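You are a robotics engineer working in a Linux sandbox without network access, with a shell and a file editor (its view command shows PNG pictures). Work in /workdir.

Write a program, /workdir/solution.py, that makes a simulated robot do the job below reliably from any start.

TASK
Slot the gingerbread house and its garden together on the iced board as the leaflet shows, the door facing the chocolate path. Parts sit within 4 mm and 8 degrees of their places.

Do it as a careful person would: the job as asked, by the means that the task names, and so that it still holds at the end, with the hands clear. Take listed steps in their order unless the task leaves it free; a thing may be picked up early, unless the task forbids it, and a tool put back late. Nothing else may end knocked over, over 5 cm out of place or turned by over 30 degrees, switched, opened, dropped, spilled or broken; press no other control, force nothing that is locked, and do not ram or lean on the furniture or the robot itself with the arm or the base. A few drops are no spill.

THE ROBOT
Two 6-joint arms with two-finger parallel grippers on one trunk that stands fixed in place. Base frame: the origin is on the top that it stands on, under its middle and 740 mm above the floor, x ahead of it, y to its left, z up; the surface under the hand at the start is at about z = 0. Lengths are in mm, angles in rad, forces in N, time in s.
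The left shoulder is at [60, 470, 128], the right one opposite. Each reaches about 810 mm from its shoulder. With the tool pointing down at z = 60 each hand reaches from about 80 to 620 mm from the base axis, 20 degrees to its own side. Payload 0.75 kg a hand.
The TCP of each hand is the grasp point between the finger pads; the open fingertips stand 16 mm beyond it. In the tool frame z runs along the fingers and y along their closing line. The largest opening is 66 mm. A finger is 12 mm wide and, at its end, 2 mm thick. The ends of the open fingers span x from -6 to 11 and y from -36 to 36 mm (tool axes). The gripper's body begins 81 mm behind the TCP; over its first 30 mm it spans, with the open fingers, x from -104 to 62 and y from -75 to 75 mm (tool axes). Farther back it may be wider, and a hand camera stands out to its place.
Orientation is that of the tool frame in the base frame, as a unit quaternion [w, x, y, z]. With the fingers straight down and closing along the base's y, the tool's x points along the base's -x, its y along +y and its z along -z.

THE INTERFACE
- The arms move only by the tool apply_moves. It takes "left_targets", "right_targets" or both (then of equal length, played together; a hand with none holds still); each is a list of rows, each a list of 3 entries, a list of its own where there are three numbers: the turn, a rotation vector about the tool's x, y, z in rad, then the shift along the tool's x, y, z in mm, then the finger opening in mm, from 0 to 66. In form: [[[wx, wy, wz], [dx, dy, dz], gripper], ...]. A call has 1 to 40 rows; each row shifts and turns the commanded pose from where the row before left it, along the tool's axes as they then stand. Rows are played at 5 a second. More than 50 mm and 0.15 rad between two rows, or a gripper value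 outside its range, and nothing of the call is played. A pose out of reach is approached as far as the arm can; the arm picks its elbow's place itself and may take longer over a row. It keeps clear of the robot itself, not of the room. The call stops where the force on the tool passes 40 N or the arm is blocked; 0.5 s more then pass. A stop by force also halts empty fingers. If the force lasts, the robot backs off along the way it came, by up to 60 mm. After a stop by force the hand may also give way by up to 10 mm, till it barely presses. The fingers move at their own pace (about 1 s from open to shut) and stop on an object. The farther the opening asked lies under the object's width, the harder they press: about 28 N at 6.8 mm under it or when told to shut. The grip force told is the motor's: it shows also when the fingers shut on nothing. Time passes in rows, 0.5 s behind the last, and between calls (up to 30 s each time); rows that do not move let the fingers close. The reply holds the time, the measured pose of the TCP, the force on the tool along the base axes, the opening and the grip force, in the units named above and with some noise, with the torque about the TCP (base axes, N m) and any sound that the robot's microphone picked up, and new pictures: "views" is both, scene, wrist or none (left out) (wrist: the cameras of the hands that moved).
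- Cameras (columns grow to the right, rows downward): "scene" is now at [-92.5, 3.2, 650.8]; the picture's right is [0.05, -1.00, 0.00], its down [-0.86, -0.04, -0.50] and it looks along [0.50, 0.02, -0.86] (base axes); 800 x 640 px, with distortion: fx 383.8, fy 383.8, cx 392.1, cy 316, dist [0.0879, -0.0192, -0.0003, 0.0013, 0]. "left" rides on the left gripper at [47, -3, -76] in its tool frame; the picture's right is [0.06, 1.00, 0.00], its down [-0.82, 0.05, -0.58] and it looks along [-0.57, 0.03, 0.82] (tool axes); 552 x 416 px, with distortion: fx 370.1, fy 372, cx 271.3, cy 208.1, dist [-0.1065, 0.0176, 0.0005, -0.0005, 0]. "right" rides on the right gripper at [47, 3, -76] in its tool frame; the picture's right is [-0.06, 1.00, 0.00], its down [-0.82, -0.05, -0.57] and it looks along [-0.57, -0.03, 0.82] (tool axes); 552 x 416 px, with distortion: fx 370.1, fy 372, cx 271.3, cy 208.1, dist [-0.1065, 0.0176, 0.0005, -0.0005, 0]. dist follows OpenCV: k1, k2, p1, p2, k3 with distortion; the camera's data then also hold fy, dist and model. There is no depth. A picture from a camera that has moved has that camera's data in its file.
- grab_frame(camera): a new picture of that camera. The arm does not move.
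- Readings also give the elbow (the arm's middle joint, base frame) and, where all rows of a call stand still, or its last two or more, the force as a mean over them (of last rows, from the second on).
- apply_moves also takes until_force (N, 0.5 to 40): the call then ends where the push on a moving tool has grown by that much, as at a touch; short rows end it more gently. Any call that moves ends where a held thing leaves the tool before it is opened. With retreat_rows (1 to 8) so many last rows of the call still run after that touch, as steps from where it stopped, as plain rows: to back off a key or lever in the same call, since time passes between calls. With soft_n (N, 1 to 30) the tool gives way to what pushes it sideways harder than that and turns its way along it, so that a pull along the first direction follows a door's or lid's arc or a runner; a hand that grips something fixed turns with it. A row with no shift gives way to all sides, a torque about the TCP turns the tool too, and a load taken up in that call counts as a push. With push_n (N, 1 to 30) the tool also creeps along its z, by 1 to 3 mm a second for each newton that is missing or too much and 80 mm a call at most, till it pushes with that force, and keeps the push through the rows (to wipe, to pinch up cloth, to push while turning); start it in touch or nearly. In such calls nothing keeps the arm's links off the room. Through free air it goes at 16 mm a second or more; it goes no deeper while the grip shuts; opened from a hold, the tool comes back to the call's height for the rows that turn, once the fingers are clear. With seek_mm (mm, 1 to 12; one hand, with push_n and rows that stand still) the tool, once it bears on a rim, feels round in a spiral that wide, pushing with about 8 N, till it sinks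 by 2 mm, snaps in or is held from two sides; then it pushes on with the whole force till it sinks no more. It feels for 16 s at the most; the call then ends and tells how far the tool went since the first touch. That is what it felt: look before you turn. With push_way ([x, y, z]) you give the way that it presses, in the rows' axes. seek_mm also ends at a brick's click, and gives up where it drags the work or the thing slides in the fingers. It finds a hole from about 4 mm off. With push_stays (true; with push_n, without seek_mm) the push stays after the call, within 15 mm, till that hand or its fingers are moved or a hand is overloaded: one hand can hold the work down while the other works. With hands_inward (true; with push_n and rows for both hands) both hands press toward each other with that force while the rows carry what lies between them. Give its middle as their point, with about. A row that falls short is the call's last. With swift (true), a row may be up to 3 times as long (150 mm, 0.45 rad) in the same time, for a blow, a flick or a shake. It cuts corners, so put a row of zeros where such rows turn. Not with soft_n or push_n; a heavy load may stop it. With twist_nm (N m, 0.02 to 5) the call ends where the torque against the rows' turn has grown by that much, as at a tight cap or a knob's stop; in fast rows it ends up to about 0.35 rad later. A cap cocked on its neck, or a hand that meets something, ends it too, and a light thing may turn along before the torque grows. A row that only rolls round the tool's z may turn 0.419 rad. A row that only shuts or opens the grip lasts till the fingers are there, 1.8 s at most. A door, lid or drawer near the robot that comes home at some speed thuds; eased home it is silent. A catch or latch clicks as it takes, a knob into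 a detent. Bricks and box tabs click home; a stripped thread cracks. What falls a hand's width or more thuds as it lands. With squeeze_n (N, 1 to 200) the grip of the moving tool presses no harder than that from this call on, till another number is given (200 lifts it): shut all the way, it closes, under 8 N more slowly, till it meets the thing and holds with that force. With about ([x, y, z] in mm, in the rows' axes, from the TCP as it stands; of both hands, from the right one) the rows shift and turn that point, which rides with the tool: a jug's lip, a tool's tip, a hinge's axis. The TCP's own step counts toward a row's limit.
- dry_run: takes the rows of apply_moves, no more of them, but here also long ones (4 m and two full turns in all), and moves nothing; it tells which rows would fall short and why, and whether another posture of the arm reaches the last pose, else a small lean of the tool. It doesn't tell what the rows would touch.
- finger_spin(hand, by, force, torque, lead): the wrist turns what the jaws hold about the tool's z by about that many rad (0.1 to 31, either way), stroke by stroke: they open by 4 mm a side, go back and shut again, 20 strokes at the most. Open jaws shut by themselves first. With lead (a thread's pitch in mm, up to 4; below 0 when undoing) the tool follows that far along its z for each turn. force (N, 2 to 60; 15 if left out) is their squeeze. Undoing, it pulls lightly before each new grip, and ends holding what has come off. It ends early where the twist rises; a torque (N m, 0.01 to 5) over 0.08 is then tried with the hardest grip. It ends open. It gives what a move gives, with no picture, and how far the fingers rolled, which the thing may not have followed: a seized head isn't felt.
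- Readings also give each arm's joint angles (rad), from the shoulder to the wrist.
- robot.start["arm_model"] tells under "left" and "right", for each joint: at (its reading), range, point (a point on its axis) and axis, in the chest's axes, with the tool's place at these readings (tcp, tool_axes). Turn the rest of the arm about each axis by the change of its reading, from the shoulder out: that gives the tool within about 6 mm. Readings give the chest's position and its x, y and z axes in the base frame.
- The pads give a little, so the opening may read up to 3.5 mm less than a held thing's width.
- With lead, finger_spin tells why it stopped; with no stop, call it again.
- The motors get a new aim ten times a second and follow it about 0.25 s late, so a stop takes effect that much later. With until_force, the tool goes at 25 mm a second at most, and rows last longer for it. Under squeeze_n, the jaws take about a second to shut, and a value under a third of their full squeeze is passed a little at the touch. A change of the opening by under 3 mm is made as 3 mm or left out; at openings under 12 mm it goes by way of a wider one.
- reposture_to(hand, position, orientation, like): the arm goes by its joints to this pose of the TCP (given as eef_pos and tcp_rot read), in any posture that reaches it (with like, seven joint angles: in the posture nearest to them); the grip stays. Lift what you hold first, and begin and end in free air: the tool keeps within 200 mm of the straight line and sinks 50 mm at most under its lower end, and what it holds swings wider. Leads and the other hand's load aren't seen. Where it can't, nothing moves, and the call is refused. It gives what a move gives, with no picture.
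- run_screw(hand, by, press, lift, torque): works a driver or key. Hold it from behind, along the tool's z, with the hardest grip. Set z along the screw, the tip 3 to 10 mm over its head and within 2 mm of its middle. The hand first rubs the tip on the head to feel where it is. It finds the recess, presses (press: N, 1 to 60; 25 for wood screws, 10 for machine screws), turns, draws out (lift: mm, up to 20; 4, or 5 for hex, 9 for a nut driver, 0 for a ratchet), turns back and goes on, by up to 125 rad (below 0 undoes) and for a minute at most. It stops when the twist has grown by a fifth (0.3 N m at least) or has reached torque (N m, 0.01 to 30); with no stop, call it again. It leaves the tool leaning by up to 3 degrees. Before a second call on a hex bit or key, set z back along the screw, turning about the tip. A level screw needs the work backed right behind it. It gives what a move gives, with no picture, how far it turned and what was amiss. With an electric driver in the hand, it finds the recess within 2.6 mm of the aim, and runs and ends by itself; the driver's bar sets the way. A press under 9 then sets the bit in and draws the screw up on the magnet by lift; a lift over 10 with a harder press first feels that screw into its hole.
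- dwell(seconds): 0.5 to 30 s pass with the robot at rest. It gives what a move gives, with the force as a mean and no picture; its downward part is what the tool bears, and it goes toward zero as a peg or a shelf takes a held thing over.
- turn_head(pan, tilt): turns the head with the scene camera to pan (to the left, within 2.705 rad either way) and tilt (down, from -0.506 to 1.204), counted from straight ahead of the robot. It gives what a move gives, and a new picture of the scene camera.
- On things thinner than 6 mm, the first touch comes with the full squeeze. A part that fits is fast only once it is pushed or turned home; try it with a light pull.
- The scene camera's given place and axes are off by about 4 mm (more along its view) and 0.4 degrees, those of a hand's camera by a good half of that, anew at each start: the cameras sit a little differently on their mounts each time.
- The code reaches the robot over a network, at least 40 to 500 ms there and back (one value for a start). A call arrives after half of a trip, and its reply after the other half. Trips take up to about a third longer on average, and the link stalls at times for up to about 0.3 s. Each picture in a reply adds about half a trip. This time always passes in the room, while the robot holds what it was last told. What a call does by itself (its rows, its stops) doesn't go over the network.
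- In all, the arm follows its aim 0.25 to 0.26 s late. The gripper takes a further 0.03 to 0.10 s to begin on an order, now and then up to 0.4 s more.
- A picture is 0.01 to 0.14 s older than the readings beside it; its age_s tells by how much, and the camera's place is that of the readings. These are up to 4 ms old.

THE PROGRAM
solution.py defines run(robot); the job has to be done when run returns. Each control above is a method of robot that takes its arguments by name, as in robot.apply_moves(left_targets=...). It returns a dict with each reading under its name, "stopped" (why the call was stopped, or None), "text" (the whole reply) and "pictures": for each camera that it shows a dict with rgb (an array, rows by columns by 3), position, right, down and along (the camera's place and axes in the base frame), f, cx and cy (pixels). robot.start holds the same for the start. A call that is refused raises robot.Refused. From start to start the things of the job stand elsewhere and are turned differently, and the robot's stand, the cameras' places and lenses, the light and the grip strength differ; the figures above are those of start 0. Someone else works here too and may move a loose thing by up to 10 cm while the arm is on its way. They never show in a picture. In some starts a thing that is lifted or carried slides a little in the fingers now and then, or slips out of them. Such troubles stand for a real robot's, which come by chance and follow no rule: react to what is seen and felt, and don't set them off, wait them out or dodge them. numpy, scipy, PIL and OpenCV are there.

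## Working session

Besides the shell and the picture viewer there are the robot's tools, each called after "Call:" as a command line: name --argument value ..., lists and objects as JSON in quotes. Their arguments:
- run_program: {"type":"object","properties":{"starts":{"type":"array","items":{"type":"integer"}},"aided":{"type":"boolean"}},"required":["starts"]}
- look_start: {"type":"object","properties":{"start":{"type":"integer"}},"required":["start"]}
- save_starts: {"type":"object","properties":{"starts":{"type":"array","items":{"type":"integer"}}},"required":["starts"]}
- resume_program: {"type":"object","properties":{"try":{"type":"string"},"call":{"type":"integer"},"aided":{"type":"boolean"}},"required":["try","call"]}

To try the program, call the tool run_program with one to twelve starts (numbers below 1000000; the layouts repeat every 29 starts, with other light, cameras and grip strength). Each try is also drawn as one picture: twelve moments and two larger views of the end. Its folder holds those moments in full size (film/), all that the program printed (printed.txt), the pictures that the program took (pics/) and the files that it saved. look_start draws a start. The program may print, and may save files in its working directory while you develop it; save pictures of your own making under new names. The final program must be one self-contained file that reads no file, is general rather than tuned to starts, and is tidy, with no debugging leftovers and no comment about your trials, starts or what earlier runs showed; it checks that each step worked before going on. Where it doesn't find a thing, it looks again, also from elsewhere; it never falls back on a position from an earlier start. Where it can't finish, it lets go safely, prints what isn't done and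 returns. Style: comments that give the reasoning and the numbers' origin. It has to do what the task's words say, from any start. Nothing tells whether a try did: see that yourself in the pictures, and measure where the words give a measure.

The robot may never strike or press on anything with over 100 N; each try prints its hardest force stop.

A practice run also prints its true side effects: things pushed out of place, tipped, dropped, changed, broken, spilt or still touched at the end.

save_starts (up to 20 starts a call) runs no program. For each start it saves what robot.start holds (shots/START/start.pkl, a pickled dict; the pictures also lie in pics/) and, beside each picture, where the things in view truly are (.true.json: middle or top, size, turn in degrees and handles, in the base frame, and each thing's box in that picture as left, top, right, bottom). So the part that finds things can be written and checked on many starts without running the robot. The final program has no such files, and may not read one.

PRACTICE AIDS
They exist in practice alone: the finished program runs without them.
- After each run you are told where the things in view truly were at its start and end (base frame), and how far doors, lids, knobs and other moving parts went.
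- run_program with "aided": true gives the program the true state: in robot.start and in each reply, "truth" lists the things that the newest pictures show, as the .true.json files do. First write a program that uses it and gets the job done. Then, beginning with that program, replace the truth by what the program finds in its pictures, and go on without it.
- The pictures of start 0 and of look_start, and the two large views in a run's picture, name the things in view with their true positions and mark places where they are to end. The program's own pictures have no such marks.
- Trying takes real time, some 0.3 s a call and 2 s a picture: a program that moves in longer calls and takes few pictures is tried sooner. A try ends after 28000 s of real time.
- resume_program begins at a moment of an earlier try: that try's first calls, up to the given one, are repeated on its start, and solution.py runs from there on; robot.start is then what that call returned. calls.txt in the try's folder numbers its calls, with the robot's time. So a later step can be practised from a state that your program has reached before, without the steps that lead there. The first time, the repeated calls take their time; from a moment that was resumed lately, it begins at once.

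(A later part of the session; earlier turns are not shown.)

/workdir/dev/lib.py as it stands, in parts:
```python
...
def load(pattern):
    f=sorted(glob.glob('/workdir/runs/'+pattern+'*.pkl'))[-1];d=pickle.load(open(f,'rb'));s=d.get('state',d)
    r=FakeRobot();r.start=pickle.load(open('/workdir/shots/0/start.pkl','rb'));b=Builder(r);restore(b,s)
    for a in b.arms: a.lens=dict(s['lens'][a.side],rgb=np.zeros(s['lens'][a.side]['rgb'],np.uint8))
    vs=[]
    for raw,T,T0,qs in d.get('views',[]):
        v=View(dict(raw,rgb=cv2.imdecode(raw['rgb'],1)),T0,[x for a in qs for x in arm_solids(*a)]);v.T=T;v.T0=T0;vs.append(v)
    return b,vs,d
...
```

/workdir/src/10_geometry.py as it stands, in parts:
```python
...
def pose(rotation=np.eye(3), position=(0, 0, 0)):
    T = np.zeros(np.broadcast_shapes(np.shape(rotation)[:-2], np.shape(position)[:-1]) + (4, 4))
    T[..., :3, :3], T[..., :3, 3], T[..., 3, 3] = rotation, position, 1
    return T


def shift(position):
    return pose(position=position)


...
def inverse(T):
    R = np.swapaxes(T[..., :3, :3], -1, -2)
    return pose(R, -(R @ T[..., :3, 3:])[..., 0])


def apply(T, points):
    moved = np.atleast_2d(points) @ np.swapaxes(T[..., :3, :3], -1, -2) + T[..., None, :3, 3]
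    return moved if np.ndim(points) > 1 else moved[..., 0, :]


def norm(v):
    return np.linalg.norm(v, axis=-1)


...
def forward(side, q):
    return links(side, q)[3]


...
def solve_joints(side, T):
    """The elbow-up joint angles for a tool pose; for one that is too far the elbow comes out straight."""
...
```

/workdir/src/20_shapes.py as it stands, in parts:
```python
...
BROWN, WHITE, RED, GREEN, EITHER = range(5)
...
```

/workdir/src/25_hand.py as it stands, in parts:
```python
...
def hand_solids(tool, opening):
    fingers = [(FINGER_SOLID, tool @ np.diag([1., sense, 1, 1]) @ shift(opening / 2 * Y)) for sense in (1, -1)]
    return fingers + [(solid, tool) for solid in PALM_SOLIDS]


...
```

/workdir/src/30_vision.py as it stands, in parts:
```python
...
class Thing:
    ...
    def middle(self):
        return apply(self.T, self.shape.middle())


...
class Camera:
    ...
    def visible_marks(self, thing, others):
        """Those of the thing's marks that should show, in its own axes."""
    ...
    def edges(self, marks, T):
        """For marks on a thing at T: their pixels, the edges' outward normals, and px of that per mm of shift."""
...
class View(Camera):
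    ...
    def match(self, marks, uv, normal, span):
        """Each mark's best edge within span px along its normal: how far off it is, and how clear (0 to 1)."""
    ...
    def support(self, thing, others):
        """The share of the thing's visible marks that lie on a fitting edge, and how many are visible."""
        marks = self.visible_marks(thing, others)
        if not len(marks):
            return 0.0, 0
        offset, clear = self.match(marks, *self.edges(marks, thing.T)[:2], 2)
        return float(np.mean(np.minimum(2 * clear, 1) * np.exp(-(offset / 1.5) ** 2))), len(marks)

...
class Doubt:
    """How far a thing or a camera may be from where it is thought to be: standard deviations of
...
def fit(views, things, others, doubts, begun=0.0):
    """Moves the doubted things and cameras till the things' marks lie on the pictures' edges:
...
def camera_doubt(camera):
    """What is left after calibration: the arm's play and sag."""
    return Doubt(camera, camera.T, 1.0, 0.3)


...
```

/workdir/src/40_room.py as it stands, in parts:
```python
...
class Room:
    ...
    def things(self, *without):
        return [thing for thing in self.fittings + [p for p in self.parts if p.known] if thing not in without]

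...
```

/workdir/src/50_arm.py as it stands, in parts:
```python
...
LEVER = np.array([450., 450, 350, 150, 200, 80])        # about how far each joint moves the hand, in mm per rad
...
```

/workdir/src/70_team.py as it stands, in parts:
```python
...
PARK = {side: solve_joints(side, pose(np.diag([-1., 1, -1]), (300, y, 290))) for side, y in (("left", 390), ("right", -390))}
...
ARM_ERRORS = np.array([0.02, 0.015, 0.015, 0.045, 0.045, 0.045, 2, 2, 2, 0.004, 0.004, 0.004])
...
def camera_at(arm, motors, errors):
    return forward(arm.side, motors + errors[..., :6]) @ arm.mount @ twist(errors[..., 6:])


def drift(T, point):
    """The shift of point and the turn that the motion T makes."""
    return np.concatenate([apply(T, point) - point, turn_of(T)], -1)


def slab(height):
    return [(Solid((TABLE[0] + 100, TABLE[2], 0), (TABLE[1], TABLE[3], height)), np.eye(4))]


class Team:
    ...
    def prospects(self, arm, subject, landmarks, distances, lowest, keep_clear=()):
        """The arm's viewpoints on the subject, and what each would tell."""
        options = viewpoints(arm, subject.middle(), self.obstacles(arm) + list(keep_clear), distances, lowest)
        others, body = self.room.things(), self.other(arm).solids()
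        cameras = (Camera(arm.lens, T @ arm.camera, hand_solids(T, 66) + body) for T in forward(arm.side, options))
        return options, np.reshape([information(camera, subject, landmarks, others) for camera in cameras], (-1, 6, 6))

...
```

```bash
cd /workdir; cat > dev/b1.py <<'E'
from lib import *
np.set_printoptions(precision=2)
acc=collections.defaultdict(list)
for n in ('0108','0134','0163','0196','0247','0271','0219'):
    b,vs,d=load('020*/dbg/'+n);p=b.room.parts[d['part']];room=b.room
    if b.arms[0].load:
        a=b.arms[0];vs[0].robot=[(s,inverse(vs[0].T0)@T) for s,T in hand_solids(a.T,a.gap+5)]
    goal=min((room.board.T@pl.T for pl in room.steps[0]),key=lambda T:norm(T[:3,3]-p.T[:3,3]))
    out=[]
    for use in (vs[1:],vs,vs[:2],[vs[0],vs[-1]],vs[1:2],vs[-1:]):
        T0=p.T;Ts=[v.T for v in vs]
        for _ in range(2): fit(use,[p,room.board],room.things(),[camera_doubt(v) for v in use]+[Doubt(p,shift(p.middle()),3,3)])
        out.append(str((p.T[:3,3]-goal[:3,3]).round(1)))
        if use is vs:
          s=' '.join('%.2f/%d'%v.support(p,room.things()) for v in vs)
          for k,v in enumerate(vs):
            for t in (p,room.board):
                m=v.visible_marks(t,room.things());uv,nn,g=v.edges(m,t.T);off,cl=v.match(m,uv,nn,2);mm=off/norm(g)
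                for mk,o,c,x in zip(m,off,cl,mm):
                    if c>.4:
                        P=mk['point'];out_=np.cross(mk['along'],mk['face'])
                        if t is p: key='icing%+d'%np.sign(out_[2]) if mk['radius'] else 'window %s'%np.round(out_[[0,2]]) if mk['colour']==WHITE else 'rim z%d'%P[2] if P[2]<.1 or P[2]>91.9 else 'rim x%d'%abs(P[0]) if 10<P[2]<84 else 'other'
                        else: key='board slot %s'%('near' if out_@(apply(inverse(t.T),v.T[:3,3])-P)<0 else 'far') if abs(abs(P[0])-45)<7 and P[1]>-35 else 'board other'
                        acc[(k>0,key)].append((o,x))
        p.T=T0
        for v,T in zip(vs,Ts): v.T=T
    print(n,s,*out)
for k in sorted(acc): 
    a=np.array(acc[k])
    if len(a)>10: print(k,len(a),np.median(a,0),a[:,0].std().round(2))
E
./py dev/b1.py
```

```text
0108 0.31/84 0.68/193 0.85/206 [ 3.8  2.2 30.5] [ 3.8  2.3 30.4] [ 2.8  2.5 29.6] [ 3.7  3.  30.4] [ 2.4  2.9 29.2] [ 3.8  2.6 30.6]
0134 0.29/75 0.83/200 0.71/191 [ 1.7 -3.8 29.6] [ 1.9 -4.1 30. ] [ 2.1 -4.8 30.5] [ 1.1 -3.5 29.5] [ 2.2 -4.6 30.4] [ 0.4 -3.  28.7]
0163 0.36/78 0.81/200 0.71/191 [ 1.9 -2.2 34.2] [ 2.1 -2.5 34.6] [ 2.2 -2.8 34.9] [ 2.4 -3.7 35.1] [ 2.2 -2.6 34.7] [ 0.9 -1.9 33.6]
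0196 0.46/62 0.75/203 0.79/203 [ 1.7 -4.3 23.6] [ 1.6 -4.7 23.8] [ 1.9 -4.7 23.8] [ 1.4 -5.  24.1] [ 2.1 -3.8 23.2] [ 1.4 -4.3 23.6]
0247 0.42/61 0.63/191 0.78/206 [ 4.4  5.3 26.5] [ 4.4  5.4 26.5] [ 2.6  6.6 24.9] [ 4.3  5.9 26.3] [ 2.6  6.7 24.8] [ 4.3  5.9 26.5]
0271 0.50/81 0.69/201 0.62/194 [ 2.8 -0.3 17.8] [ 2.8 -0.3 17.9] [ 2.7  0.2 17.8] [ 2.5  0.2 16.8] [ 2.7  0.5 18.1] [ 2.5  0.3 16.7]
0219 0.81/59 0.78/178 [ 1.7  0.7 -0.7] [ 1.4  0.7 -0.6] [ 1.4  0.7 -0.6] [ 1.4  0.7 -0.6] [ 1.7  0.7 -0.7] [ 1.7  0.7 -0.7]
(False, 'board other') 67 [0. 0.] 0.36
(False, 'board slot far') 129 [0.01 0.01] 0.58
(False, 'board slot near') 113 [0.05 0.02] 0.19
(False, 'other') 44 [-0.75 -0.24] 0.94
(False, 'rim x35') 25 [-1.   -0.32] 0.8
(False, 'rim x44') 29 [-0.02 -0.01] 0.91
(False, 'rim x62') 51 [-0.89 -0.36] 0.78
(False, 'rim z0') 21 [-0.99 -0.41] 1.21
(False, 'rim z92') 150 [-0.34 -0.1 ] 0.99
(True, 'board other') 526 [0.23 0.15] 0.34
(True, 'board slot far') 357 [0.17 0.08] 0.3
(True, 'board slot near') 434 [0.13 0.06] 0.24
(True, 'icing+1') 259 [-0.26 -0.14] 0.56
(True, 'icing-1') 259 [0.08 0.05] 0.47
(True, 'other') 151 [-0.15 -0.08] 0.96
(True, 'rim x35') 178 [-0.42 -0.22] 0.95
(True, 'rim x40') 12 [-0.25 -0.13] 0.46
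(True, 'rim x44') 175 [-1.35 -0.77] 0.87
(True, 'rim x62') 350 [-0.19 -0.1 ] 0.64
(True, 'rim z0') 299 [-0.1  -0.05] 0.5
(True, 'rim z92') 171 [-0.24 -0.13] 0.81
(True, 'window [ 0. -1.]') 104 [-0.01 -0.  ] 0.2
(True, 'window [ 1. -0.]') 117 [-0.02 -0.01] 0.38
(True, 'window [-1. -0.]') 104 [0.2 0.1] 0.34
(True, 'window [0. 1.]') 65 [0.23 0.11] 0.31
```

```bash
cd /workdir; cat > dev/k1.py <<'E'
from lib import *
np.set_printoptions(precision=1)
b,_,_=load('020*/state_0078');room=b.room;board=room.board;b.unseen=slab(90)
for a in b.arms: a.margin=35;a.q=PARK[a.side];a.T=forward(a.side,a.q)
def slopes_of(arm,q,point):
    moved=camera_at(arm,q[:,None],np.diag(ARM_ERRORS))@inverse(camera_at(arm,q,np.zeros(12)))[:,None]
    return drift(moved.reshape(-1,4,4),point).reshape(-1,12,6)
for dists,low,n,div in (((230,),44,5,10),((200,330),28,5,10),((200,330),28,5,3),((200,330),28,6,3),((200,300,400),28,6,3),((220,380),12,6,3)):
    H=np.eye(27);t=time.time();trav=0
    for k,arm in enumerate(b.arms):
        opts,G=b.prospects(arm,board,[],dists,low);S=slopes_of(arm,opts,board.middle());gains=8*S@G@np.swapaxes(S,1,2)
        known=np.eye(12);q=arm.q
        for i in range(n):
            j=np.argmin(-np.linalg.slogdet(known+gains)[1]/div+norm((opts-q)*LEVER)/3000);known=known+gains[j];trav+=norm((opts[j]-q)*LEVER);q=opts[j]
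            J=np.zeros((27,6));J[12*k:12*k+12]=S[j];J[24,0]=J[25,1]=-6;J[26,5]=-.03
            H+=8*J@G[j]@J.T
    C=np.linalg.inv(H);out=[]
    for k,P in ((0,(330,400,100)),(0,(330,40,100)),(1,(330,-300,50))):
        arm=b.arms[k];T=pose(np.diag([-1.,1,-1]),P);q=solve_joints(arm.side,T)[None]
        S=slopes_of(arm,q,np.array(P,float))[0];c=C[12*k:12*k+12,12*k:12*k+12]
        out+=[np.sqrt(np.diag(S.T@c@S))[:3],'mount',np.sqrt(np.diag(S[6:].T@c[6:,6:]@S[6:]))[:3]] if k else [np.sqrt(np.diag(S.T@c@S))[:3]]
    print(dists,low,n,div,len(opts),'board',6*np.sqrt(np.diag(C)[24:26]),*out,'travel %.0f %.0fs'%(trav,time.time()-t))
E
./py dev/k1.py
```

```text
(230,) 44 5 10 9 board [1.4 1. ] [1.4 0.9 0.6] [1.4 1.  0.4] [1.4 1.1 0.5] mount [0.4 0.4 0.9] travel 2308 0s
(200, 330) 28 5 10 19 board [0.7 0.8] [1.  0.6 0.3] [0.8 0.7 0.6] [0.9 0.7 0.4] mount [0.3 0.3 0.6] travel 3331 0s
(200, 330) 28 5 3 19 board [0.6 0.6] [0.6 0.6 0.3] [0.7 0.7 0.4] [0.8 0.7 0.4] mount [0.3 0.3 0.5] travel 4446 0s
(200, 330) 28 6 3 19 board [0.6 0.6] [0.6 0.5 0.3] [0.6 0.6 0.4] [0.8 0.6 0.3] mount [0.3 0.3 0.5] travel 4908 0s
(200, 300, 400) 28 6 3 44 board [0.5 0.6] [0.8 0.5 0.3] [0.6 0.6 0.4] [0.5 0.6 0.3] mount [0.2 0.3 0.5] travel 4664 0s
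(220, 380) 12 6 3 21 board [0.5 0.5] [0.7 0.6 0.3] [0.6 0.7 0.3] [0.6 0.5 0.4] mount [0.3 0.3 0.6] travel 5306 0s
```

```bash
cd /workdir && ls && wc -l src/* && cat mk.sh && cat src/0* src/10_geometry.py
```

```text
dev
mk.sh
pics
pl
py
runs
shots
solution.py
src
start0
tmp
  154 src/10_geometry.py
  309 src/20_shapes.py
   57 src/25_hand.py
  328 src/30_vision.py
  227 src/40_room.py
  149 src/50_arm.py
  311 src/60_plan.py
  230 src/70_team.py
  184 src/80_job.py
 1949 total
#!/bin/bash
# mk.sh final | mk.sh "python dict updates"
cd /workdir; cat src/[1-8]*.py > solution.py
if [ "$1" != final ]; then sed "s/^#CFG/CFG.update($1)/" dev/suffix.py >> solution.py; fi
python3 -c "import ast;ast.parse(open('solution.py').read())"; wc -l solution.py
import collections
import copy
import functools
import itertools

import cv2
import numpy as np
from scipy.optimize import least_squares
from scipy.sparse.csgraph import dijkstra
from scipy.spatial.transform import Rotation

X, Y, Z = np.eye(3)
DEG = np.pi / 180


class Trouble(Exception):
    """A step did not work; the caller looks again and plans anew."""


class NoWay(Trouble):
    """No path was found, and nothing has moved."""


# --------------------------------------------------------------------------- geometry
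# Poses are 4 x 4 matrices. Most helpers also take whole stacks of them.

def rot(axis, angle=1.0):
    v = np.asarray(axis, float) * np.asarray(angle, float)[..., None]
    return Rotation.from_rotvec(v.reshape(-1, 3)).as_matrix().reshape(v.shape + (3,))


def pose(rotation=np.eye(3), position=(0, 0, 0)):
    T = np.zeros(np.broadcast_shapes(np.shape(rotation)[:-2], np.shape(position)[:-1]) + (4, 4))
    T[..., :3, :3], T[..., :3, 3], T[..., 3, 3] = rotation, position, 1
    return T


def shift(position):
    return pose(position=position)


def spin(axis, degrees):
    return pose(rot(axis, np.multiply(degrees, DEG)))


def level(x, y, z=0, yaw=0):
    """An upright pose; yaw is in degrees."""
    return shift((x, y, z)) @ spin(Z, yaw)


def twist(step):
    """The pose for a shift step[:3] and a rotation vector step[3:]."""
    return pose(rot(step[..., 3:]), step[..., :3])


def inverse(T):
    R = np.swapaxes(T[..., :3, :3], -1, -2)
    return pose(R, -(R @ T[..., :3, 3:])[..., 0])


def apply(T, points):
    moved = np.atleast_2d(points) @ np.swapaxes(T[..., :3, :3], -1, -2) + T[..., None, :3, 3]
    return moved if np.ndim(points) > 1 else moved[..., 0, :]


def norm(v):
    return np.linalg.norm(v, axis=-1)


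def unit(v):
    return v / (norm(v)[..., None] + 1e-12)


def turn_of(T):
    return Rotation.from_matrix(T[..., :3, :3]).as_rotvec()


def axes_from(z, x):
    """The orientation with its z along z and its x toward x."""
    z = unit(np.asarray(z, float))
    y = unit(np.cross(z, x))
    return np.stack(np.broadcast_arrays(np.cross(y, z), y, z), -1)


def grid(*ranges):
    return np.stack(np.meshgrid(*ranges, indexing="ij"), -1).reshape(-1, len(ranges)).astype(float)


# --------------------------------------------------------------------------- kinematics
# The figures are those of robot.start["arm_model"]. Joint angles are kept in the right
# arm's sense for both arms: waist, shoulder, elbow, forearm roll, wrist pitch, wrist roll.

SHOULDER = {"left": np.array([60., 470, 128]), "right": np.array([60., -470, 128])}
JOINT_SIGN = {"left": np.array([-1, 1, 1, -1, 1, -1]), "right": np.ones(6)}
UPPER_ARM, FOREARM, HAND = np.array([59.55, 0, 300]), 300., 200.
# Well inside the joints' ranges, and away from a straight elbow (0.2)
# and a straight wrist (0), where the robot's own solver would differ.
JOINT_LOW = np.array([-1.9, -0.8, 0.36, -2.85, 0.3, -2.9])
JOINT_HIGH = np.array([1.9, 1.1, 2.75, 2.85, 2.14, 2.9])


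def links(side, q):
    """The frames of the upper arm, the forearm, the wrist and the tool, each with z along the link."""
    q = np.moveaxis(q, -1, 0)
    upper = pose(rot(Z, q[0]) @ rot(Y, q[1]), SHOULDER[side])
    fore = upper @ pose(rot(Y, q[2]) @ rot(Z, q[3]), UPPER_ARM)
    wrist = fore @ pose(rot(Y, q[4]), FOREARM * Z)
    return upper, fore, wrist, wrist @ pose(rot(Z, q[5]), HAND * Z)


def forward(side, q):
    return links(side, q)[3]


def jacobian(side, q):
    upper, fore, wrist, tool = links(side, q)
    axes = np.array([Z, upper[:3, 1], upper[:3, 1], fore[:3, 2], wrist[:3, 1], tool[:3, 2]])
    points = np.array([frame[:3, 3] for frame in (upper, upper, fore, wrist, wrist, wrist)])
    return np.vstack([np.cross(axes, tool[:3, 3] - points).T, axes.T])


def solve_joints(side, T):
    """The elbow-up joint angles for a tool pose; for one that is too far the elbow comes out straight."""
    d = T[..., :3, 3] - HAND * T[..., :3, 2] - SHOULDER[side]
    upper, crook = norm(UPPER_ARM), np.arctan2(UPPER_ARM[0], UPPER_ARM[2])
    bend = np.arccos(np.clip((norm(d) ** 2 - upper ** 2 - FOREARM ** 2) / (2 * upper * FOREARM), -1, 1))
    waist, elbow = np.arctan2(d[..., 1], d[..., 0]), bend + crook
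    shoulder = (np.arctan2(norm(d[..., :2]), d[..., 2]) - crook
                - np.arctan2(FOREARM * np.sin(bend), upper + FOREARM * np.cos(bend)))
    M = rot(Y, -shoulder - elbow) @ rot(Z, -waist) @ T[..., :3, :3]
    return np.stack([waist, shoulder, elbow, np.arctan2(M[..., 1, 2], M[..., 0, 2]),
                     np.arccos(np.clip(M[..., 2, 2], -1, 1)), np.arctan2(M[..., 2, 1], -M[..., 2, 0])], -1)


def joint_room(q):
    """How far the tightest joint is from its limit; below 0 out of reach."""
    return np.minimum(q - JOINT_LOW, JOINT_HIGH - q).min(-1)


def read_tool(reply, side):
    w, x, y, z = reply[side + "_tcp_rot"]
    return pose(Rotation.from_quat([x, y, z, w]).as_matrix(), reply[side + "_eef_pos"])


def read_joints(reply, side):
    """The motors' angles. Each reading is rounded, so angles and tool pose are blended by their steps."""
    q = np.delete(reply[side + "_joint angles"], 2) * JOINT_SIGN[side]
    told, T = read_tool(reply, side), forward(side, q)
    weight = 1 / np.repeat([0.06, 0.0006, 0.0008], [3, 3, 6])
    gap = np.r_[told[:3, 3] - T[:3, 3], turn_of(told @ inverse(T)), np.zeros(6)]
    rows = np.vstack([jacobian(side, q), np.eye(6)])
    return q + np.linalg.lstsq(rows * weight[:, None], gap * weight, rcond=None)[0]

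cat: 'src/0*': No such file or directory
```

```bash
cd /workdir && cat src/20_shapes.py src/25_hand.py
```

```text
# --------------------------------------------------------------------------- shapes
# One model serves for seeing and for keeping clear. A shape has solids, which hide things
# and can be run into, and marks: points on the colour edges that a camera finds on it.

# A lollipop's stick is white, yet darker than the icing behind it, so its edges may go EITHER way.
BROWN, WHITE, RED, GREEN, EITHER = range(5)
# Seen from outside, a mark's colour lies to the left of "along". The mark counts where "face"
# is turned to the camera by at least "least" (a cosine) and "back" is turned away, which makes
# it an outline. Piped icing is a tube, so its edge lies "radius" beside the point.
MARK = np.dtype([("point", float, 3), ("along", float, 3), ("face", float, 3), ("back", float, 3),
                 ("least", float), ("radius", float), ("colour", int)])
MARK_SPACING = 4.0


def rectangle(x0, x1, z0, z1):
    return np.array([(x0, z0), (x1, z0), (x1, z1), (x0, z1)], float)


def arc(x, z, radius, first, last, count):
    angles = np.linspace(first, last, count) * DEG
    return np.column_stack([x + radius * np.cos(angles), z + radius * np.sin(angles)])


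def circle(x, z, radius, count=20):
    return arc(x, z, radius, 0, 360, count + 1)[:-1]


def mirrored(*pieces):
    """A whole outline from its right half, which is given from the bottom up."""
    half = np.vstack(pieces)
    return np.vstack([half, half[half[:, 0] > 1e-6][::-1] * (-1, 1)])


def closed(outline):
    return np.vstack([outline, outline[:1]])


def along_path(path, y):
    """Evenly spread points on a path in the x-z plane at depth y, and its direction at each."""
    path = np.insert(np.asarray(path, float), 1, y, axis=1)
    steps = np.diff(path, axis=0)
    ends = np.cumsum(norm(steps))
    count = max(1, round(ends[-1] / MARK_SPACING))
    run = (np.arange(count) + 0.5) * ends[-1] / count
    leg = np.searchsorted(ends, run)
    way = unit(steps[leg])
    return path[leg + 1] - way * (ends[leg] - run)[:, None], way


class Profile:
    """The signed distance from a flat outline with holes, tabulated every half millimetre."""

    def __init__(self, outlines):
        self.origin = outlines[0].min(0) - 30
        size = np.ceil(2 * (outlines[0].max(0) + 30 - self.origin)).astype(int)
        inside = np.zeros(size[::-1], np.uint8)
        cv2.fillPoly(inside, [np.round(32 * (o - self.origin)).astype(np.int32) for o in outlines], 1, shift=4)
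        outer, inner = (cv2.distanceTransform(m, cv2.DIST_L2, cv2.DIST_MASK_PRECISE) for m in (1 - inside, inside))
        self.table = (outer - np.maximum(inner - 1, 0)).T / 2

    def distance(self, points):
        index = np.clip(2 * (points - self.origin) + 0.5, 0, np.array(self.table.shape) - 1).astype(int)
        return self.table[index[..., 0], index[..., 1]]


class Solid:
    """A box, cut down to an outline seen from the front (x, z) and one seen from the side (y, z)."""

    def __init__(self, low, high, front=None, side=None):
        self.middle, self.half = np.add(high, low) / 2, np.subtract(high, low) / 2
        self.radius = norm(self.half)
        self.profiles = [(Profile(o), axes) for o, axes in ((front, [0, 2]), (side, [1, 2])) if o is not None]

    def distance(self, points):
        out = np.abs(points - self.middle) - self.half
        d = norm(np.maximum(out, 0)) + np.minimum(out.max(-1), 0)
        for profile, axes in self.profiles:
            d = np.maximum(d, profile.distance(points[..., axes]))
        return d

    def hides(self, points, eye, margin):
        """Which of the sight lines from points to eye pass within margin of this solid. They
        end 20 mm early, since a hand's camera looks out of its own housing."""
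        rays = eye - points - 20 * unit(eye - points) + 1e-9
        a, b = ((self.middle + s * (self.half + margin) - points) / rays for s in (-1, 1))
        enter, leave = np.minimum(a, b).max(1).clip(0), np.maximum(a, b).min(1).clip(None, 1)
        hit = enter < leave
        if self.profiles and hit.any():
            run = np.linspace(enter[hit], leave[hit], 12)[..., None]
            hit[hit] = (self.distance(points[hit] + run * rays[hit]) <= margin + 1e-6).any(0)
        return hit


class Shape:
    """Drawn in the x-z plane, with y for the thickness; frame places what is drawn next."""

    def __init__(self, frame=np.eye(4)):
        self.frame, self.solids, self.marks = frame, [], np.zeros(0, MARK)
        self.skin = np.zeros((0, 3))

    def mark(self, point, along, face, back, colour, least=0.0, radius=0.0):
        new = np.zeros(len(point), MARK)
        new["point"], new["along"], new["face"], new["back"] = point, along, face, back
        new["colour"], new["least"], new["radius"] = colour, least, radius
        self.marks = np.concatenate([self.marks, moved_marks(new, self.frame)])

    def rim(self, point, face, side, colour):
        """Where two surfaces meet, which is an outline when just one of them shows."""
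        self.mark(point, np.cross(face, side), face, side, colour)
        self.mark(point, np.cross(side, face), side, face, colour)

    def block(self, low, high, front=None, side=None):
        self.solids.append((Solid(low, high, front, side), self.frame))
        if front is None:
            self.skin = np.vstack([self.skin, apply(self.frame, grid(*zip(low, high)))])
        return self

    def plate(self, outline, y0=-4.0, y1=4.0, colour=BROWN, holes=()):
        """A slab with this anticlockwise outline; biscuit is 8 mm thick."""
        (x0, z0), (x1, z1) = outline.min(0), outline.max(0)
        self.block((x0, y0, z0), (x1, y1, z1), [outline, *holes])
        inner = grid(np.arange(x0 + 6, x1, 12), [y0, y1], np.arange(z0 + 6, z1, 12))
        skin = [inner[self.solids[-1][0].distance(inner) < 0.1]]
        for ring in [outline] + [hole[::-1] for hole in holes]:
            for y, face in ((y0, -Y), (y1, Y)):
                point, way = along_path(closed(ring), y)
                self.rim(point, face, np.cross(Y, way), colour)
                skin += [point[::2], np.insert(ring, 1, y, axis=1)[::1 + len(ring) // 40]]
            ways = unit(np.insert(np.diff(closed(ring), axis=0), 1, 0, axis=1))
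            ys = np.arange(y0 + MARK_SPACING / 2, y1, MARK_SPACING)
            for (x, z), before, after in zip(ring, np.roll(ways, 1, 0), ways):
                if np.cross(after, before)[1] > 0.01:
                    point = grid([x], ys, [z])
                    self.mark(point, -Y, np.cross(Y, before), np.cross(Y, after), colour)
                    self.mark(point, Y, np.cross(Y, after), np.cross(Y, before), colour)
        self.skin = np.vstack([self.skin, apply(self.frame, np.vstack(skin))])
        return self

    def paint(self, path, colour, depths=(-4.0, 4.0)):
        """The edge of a patch that lies to the left of path, on the faces at these depths."""
        for y in depths:
            point, way = along_path(path, y)
            self.mark(point, -np.sign(y) * way, np.sign(y) * Y, 0, colour, least=0.25)
        return self

    def icing(self, path, radius=1.2, depths=(-4.4, 4.4), colour=WHITE):
        for y, sense in itertools.product(depths, (-1, 1)):
            point, way = along_path(path, y)
            self.mark(point, sense * way, np.sign(y) * Y, 0, colour, least=0.25 * (y != 0), radius=radius)
        return self

    def middle(self):
        return (self.skin.min(0) + self.skin.max(0)) / 2


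def joined(things, T):
    """One shape, at T, for things that are sought together."""
    whole = Shape()
    whole.marks = np.concatenate([moved_marks(thing.shape.marks, inverse(T) @ thing.T) for thing in things])
    whole.solids = [solid for thing in things for solid in thing.solids(inverse(T) @ thing.T)]
    whole.skin = whole.marks["point"]
    return whole


def moved_marks(marks, T):
    marks = marks.copy()
    marks["point"] = apply(T, marks["point"])
    for field in ("along", "face", "back"):
        marks[field] = marks[field] @ T[:3, :3].T
    return marks


# --------------------------------------------------------------------------- the kit
# Sizes were measured in close, rectified pictures of each part. A part's origin is the
# middle of its foot; except for the roof panel, each looks the same from both sides.

SLOPE = 36.0                # degrees of the roof
APEX = 117.0                # height of a gable
FLAT = spin(X, -90)         # lays a drawing down, so that its z becomes y and its -y is up


def wall_shape():
    shape = Shape().plate(mirrored([(62, 0), (62, 92), (47.3, 92), (44.6, 84), (44.6, 48.5), (35.4, 48.5),
                                    (35.4, 84), (32.7, 92)]))
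    x = np.arange(-31, 31.1, 1)
    shape.icing(np.column_stack([x, 21 + 3 * np.cos(2 * np.pi * x / 15.5)]))
    return shape.paint(closed(rectangle(-17.2, 17.2, 34.8, 67.2)), WHITE, (-4.4, 4.4))


def gable_shape(door):
    def under_apex(down, out):
        c, s = np.cos(SLOPE * DEG), np.sin(SLOPE * DEG)
        return np.column_stack([down * c + out * s, APEX - down * s + out * c])

    peg = under_apex(30.9 + np.array([8, 8, 4.5, -4.5, -8, -8]), np.array([0, 10, 16, 16, 10, 0]))
    side = [(37.7, 0), (40.4, 8), (40.4, 38), (49.6, 38), (49.6, 8), (52.3, 0), (65, 0), (65, 69.8), *peg, (0, APEX)]
    if door:
        shape = Shape().plate(mirrored(arc(0, 33.5, 15, 90, 0, 5), [(15, 0)], side))
        shape.icing(np.vstack([[(19, 12)], arc(0, 34, 19, 0, 180, 13), [(-19, 12)]]))
    else:
        shape = Shape().plate(mirrored(side), holes=[circle(0, 50, 15.5, 6)])
        shape.icing(closed(circle(0, 50, 20)))
    return shape


def roof_shape():
    """Its origin is under the middle of the ridge edge; x runs down the slope and z out of it."""
    shape = Shape(FLAT).plate(rectangle(0, 92, -70, 70), -8, 0,
                              holes=[rectangle(21, 39.3, y - 4.9, y + 4.9) for y in (-40, 40)])
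    shape.plate(circle(50, 0, 10), -21, -8, RED).plate(circle(50, 0, 7.6), -28, -26, RED)
    y = np.arange(-66.6, 66.7, 1.11)
    for cusp, crest, phase in ((7, 17.5, 0), (48.5, 58.3, 11.1), (63, 73.3, 0), (78.3, 88.3, 11.1)):
        row = np.column_stack([cusp + (crest - cusp) * np.abs(np.sin(np.pi * (y - phase) / 22.2)), y])
        shape.icing(row, depths=[-8.4])
    return shape.icing([(1.8, -68), (1.8, 68)], 2.0, [-8.4])


def chimney_shape():
    shape = Shape().plate(mirrored([(0, 10.5), (15.2, 0), (19, 0), (19, 41.5)]), -14, 14)
    for z in (15.7, 25.7, 35.7):
        shape.icing([(-17, z), (17, z)], 1.0, (-14.2, 14.2))
    shape.frame = FLAT
    shape.plate(rectangle(-19, 19, -14, 14), -46, -41.5, WHITE)
    return shape.paint(closed(rectangle(-11, 11, -7, 7))[::-1], WHITE, [-46])


def tree_shape():
    tiers = [(25, 20.3), (12.7, 44.3), (20, 44.3), (9, 66.3), (14.3, 66.3), (0, 95)]
    shape = Shape().plate(mirrored([(12, 0), (12, 20.3)], tiers))
    shape.paint(closed(mirrored([(23.4, 21.3), (11.1, 45.3), (18.4, 45.3), (7.4, 67.3), (12.7, 67.3), (0, 92.8)])), GREEN)
    return shape.icing([(-14.7, 31.7), (0, 27.7), (14.7, 31.7)]).icing([(-10.7, 54.7), (0, 50.7), (10.7, 54.7)])


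def snowman_shape():
    shape = Shape().plate(mirrored([(12, 0)], arc(0, 34, 20.8, -54.8, 58, 10), arc(0, 62, 14.8, -30, 42, 6),
                                   [(15, 72), (15, 76.7), (9, 76.7), (9, 91)]))
    for radius, z, first, last in ((19.8, 34, -90, 50), (13.8, 62, -35, 45)):
        shape.paint(arc(0, z, radius, first, last, 12), WHITE)
        shape.paint(arc(0, z, radius, 180 - last, 180 - first, 12), WHITE)
    return shape.paint(closed(rectangle(-12.5, 12.5, 49.7, 53.3)), RED)


def man_shape():
    shape = Shape().plate(mirrored([(12, 0), (12, 12.3), (21.8, 12.3), (21.8, 20), (20, 22), (12.3, 41), (12.3, 52.3)],
                                   arc(21, 58.7, 6.3, -90, 90, 5), [(6, 65)], arc(0, 79.2, 12.3, -60, 90, 9)),
                          holes=[np.array([(-6, 20.5), (6, 20.5), (0, 30.5)])])
    for sense in (-1, 1):
        shape.icing(np.multiply([(5.5, 24.7), (10.5, 28.7), (13, 25), (18, 30)], (sense, 1)), 1.0)
    return shape


def lollipop_shape():
    """The disc is bevelled down to the white swirl on its faces."""
    shape = Shape().plate(circle(0, 58, 15, 28), -3.2, 3.2, RED)
    for y, arm in itertools.product((-4.6, 4.6), (58, 178, 298)):
        swirl = [arc(0, 58, r, arm - 30 * (r - 8), 0, 1)[0] for r in np.arange(6, 12.1, 0.5)]
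        shape.icing(np.multiply(swirl, (-np.sign(y), 1)), 0.8, [y])
    shape.block((-13, -4.5, 45), (13, 4.5, 71), [circle(0, 58, 13)]).block((-3.25, -3.25, 0), (3.25, 3.25, 44))
    shape.skin = np.vstack([shape.skin, grid([-2.3, 2.3], [-2.3, 2.3], np.arange(7, 43, 7))])
    round_foot = rot(Z, np.arange(16) * np.pi / 8) @ X
    shape.rim(3.25 * round_foot, -Z, round_foot, EITHER)
    return shape.icing([(0, 0), (0, 42)], 3.25, [0], EITHER)


def fence_shape():
    tips = [(x, 42 if step % 2 else 50) for step, x in enumerate(np.arange(0, 37, 7.2))][::-1]
    shape = Shape().plate(mirrored([(26, 0), (26, 12.3), (36, 12.3)], tips))
    for x in np.arange(-2, 3) * 14.4:
        shape.paint(closed(mirrored([(4.9, 14.5), (4.9, 42), (0, 47.3)]) + (x, 0)), WHITE)
    return shape


# The board's origin is on the table under its middle; the chocolate path runs toward -y.
BOARD_TOP, SLOT_DEPTH = 26.0, 12.0


def board_shape():
    shape = Shape().block((-150, -120, 0), (150, 120, BOARD_TOP))
    shape.frame = FLAT
    for sense in (-1, 1):
        for x, y, width, length in ((45, 35, 12.6, 129), (116, 60, 29, 12.5), (112, -45, 29, 12.5), (98, -100, 57, 12.6)):
            mouth = rectangle(-width / 2, width / 2, -length / 2, length / 2) + (sense * x, y)
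            shape.paint(closed(mouth)[::-1], WHITE, [-BOARD_TOP])
        shape.paint(closed(circle(sense * 36, -75, 5.7))[::-1], WHITE, [-BOARD_TOP])
    for x, y in ((0, -26), (2, -46), (-2, -66), (2, -86), (0, -105)):
        shape.paint(closed(circle(x, y, 6.9))[::-1], WHITE, [-BOARD_TOP - 0.5])
    return shape


def stand_shape(x0, x1, y0, y1):
    """The rack or the tray: an 18 mm wooden slab, a little lighter than the shaded table round it."""
    shape = Shape().block((x0, y0, 0), (x1, y1, 18))
    shape.frame = FLAT
    corners = closed(rectangle(x0, x1, y0, y1))
    for a, b in zip(corners, corners[1:]):
        shape.paint([a + 12 * unit(b - a), b - 12 * unit(b - a)], WHITE, [-18])
    return shape


def leaflet_shape():
    """An A3 tent card that leans back by 30 degrees, with its title and its plan view printed dark."""
    shape = Shape().block((-210, 0, 0), (210, 297, 257), side=[np.array([(0, 0), (297, 0), (148.5, 257)])])
    shape.frame = spin(X, -30)
    shape.paint(closed(rectangle(-210, 210, 0, 297)), WHITE, [-0.1])
    for patch in ((-197, 103, 274, 294), (81, 167, 11, 80), (101, 147, 35, 75)):
        shape.paint(closed(rectangle(*patch))[::-1], WHITE, [-0.1])
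    return shape


# --------------------------------------------------------------------------- the robot's body
# Rows of z, x from, x to, y from, y to in the tool's axes, from the task's figures and from
# pictures that each hand took of the other. A finger's y counts from its inner face.

FINGER = [(16, 0, 10.5, 0, 2), (0, -6, 14, 0, 8.7), (-48, -30, 30, 0, 28), (-81, -30, 30, 0, 28)]
PALM = [[(-76, -30, 30, -75, 75), (-105, -30, 30, -75, 75)],        # the fingers' rail
        [(-77, 44, 62, -22, 22), (-100, 30, 66, -22, 22)],          # the camera
        [(-95, -100, -30, -22, 22), (-142, -118, -30, -22, 22)],    # the block opposite
        [(-105, -42, 30, -35, 35), (-165, -42, 30, -35, 35)]]       # the motor
PINCH = np.array([5.0, 0, 9])       # the fingers' faces meet at a slight angle, so they hold near their tips
FINGER_TIP = np.array([(0, 0, 16), (10.5, 0, 16)])
LINK_RADIUS = 48.0


def loft(rows):
    """The solid for such rows, and balls (x, y, z, radius) on its skin: fine at the fingertips, coarser behind."""
    z, x0, x1, y0, y1 = np.array(rows, float)[::-1].T
    front, side = (np.column_stack([np.r_[b, a[::-1]], np.r_[z, z[::-1]]]) for a, b in ((x0, x1), (y0, y1)))
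    solid = Solid((x0.min(), y0.min(), z[0]), (x1.max(), y1.max(), z[-1]), [front], [side])
    balls, height = [], z[-1]
    while True:
        spacing = min(3.5 + 0.12 * (16 - height), 16)
        a, b, c, d = (np.interp(height, z, v) for v in (x0, x1, y0, y1))
        layer = grid(np.linspace(a, b, round((b - a) / spacing + 0.4) + 1),
                     np.linspace(c, d, round((d - c) / spacing + 0.4) + 1), [height], [0.4 * (spacing - 3.5)])
        rim = np.isin(layer[:, 0], (a, b)) | np.isin(layer[:, 1], (c, d))
        balls.append(layer[rim | (height == z[-1])])
        if height == z[0]:
            return solid, np.vstack(balls)
        height = max(height - spacing, z[0])


FINGER_SOLID, FINGER_BALLS = loft(FINGER)
PALM_SOLIDS, PALM_BALLS = zip(*map(loft, PALM))
# The palm is known less well than the fingers, so its balls are 4 mm fatter.
HAND_BALLS = np.vstack([FINGER_BALLS, FINGER_BALLS * (1, -1, 1, 1), np.vstack(PALM_BALLS) + (0, 0, 0, 4)])
HAND_SLIDE = np.outer(np.repeat([0.5, -0.5, 0], [len(FINGER_BALLS)] * 2 + [sum(map(len, PALM_BALLS))]), Y)
LINK_SOLIDS = [Solid((-40, -45, -30), (100, 45, 340)), Solid((-42, -45, -35), (42, 45, 335)),
               Solid((-42, -45, -35), (42, 45, 50))]
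LINK_BALLS = [np.linspace(UPPER_ARM / 2, UPPER_ARM, 4), np.linspace(0 * Z, FOREARM * Z, 8)[1:], np.array([35 * Z])]


def hand_solids(tool, opening):
    fingers = [(FINGER_SOLID, tool @ np.diag([1., sense, 1, 1]) @ shift(opening / 2 * Y)) for sense in (1, -1)]
    return fingers + [(solid, tool) for solid in PALM_SOLIDS]


def hand_at(T, opening):
    """The middles of the hand's balls for each of these tool poses and openings."""
    return (HAND_BALLS[:, :3] + np.multiply.outer(opening, HAND_SLIDE)) @ np.swapaxes(T[:, :3, :3], 1, 2) + T[:, None, :3, 3]


def arm_solids(side, q, opening):
    *frames, tool = links(side, q)
    return list(zip(LINK_SOLIDS, frames)) + hand_solids(tool, opening)
```

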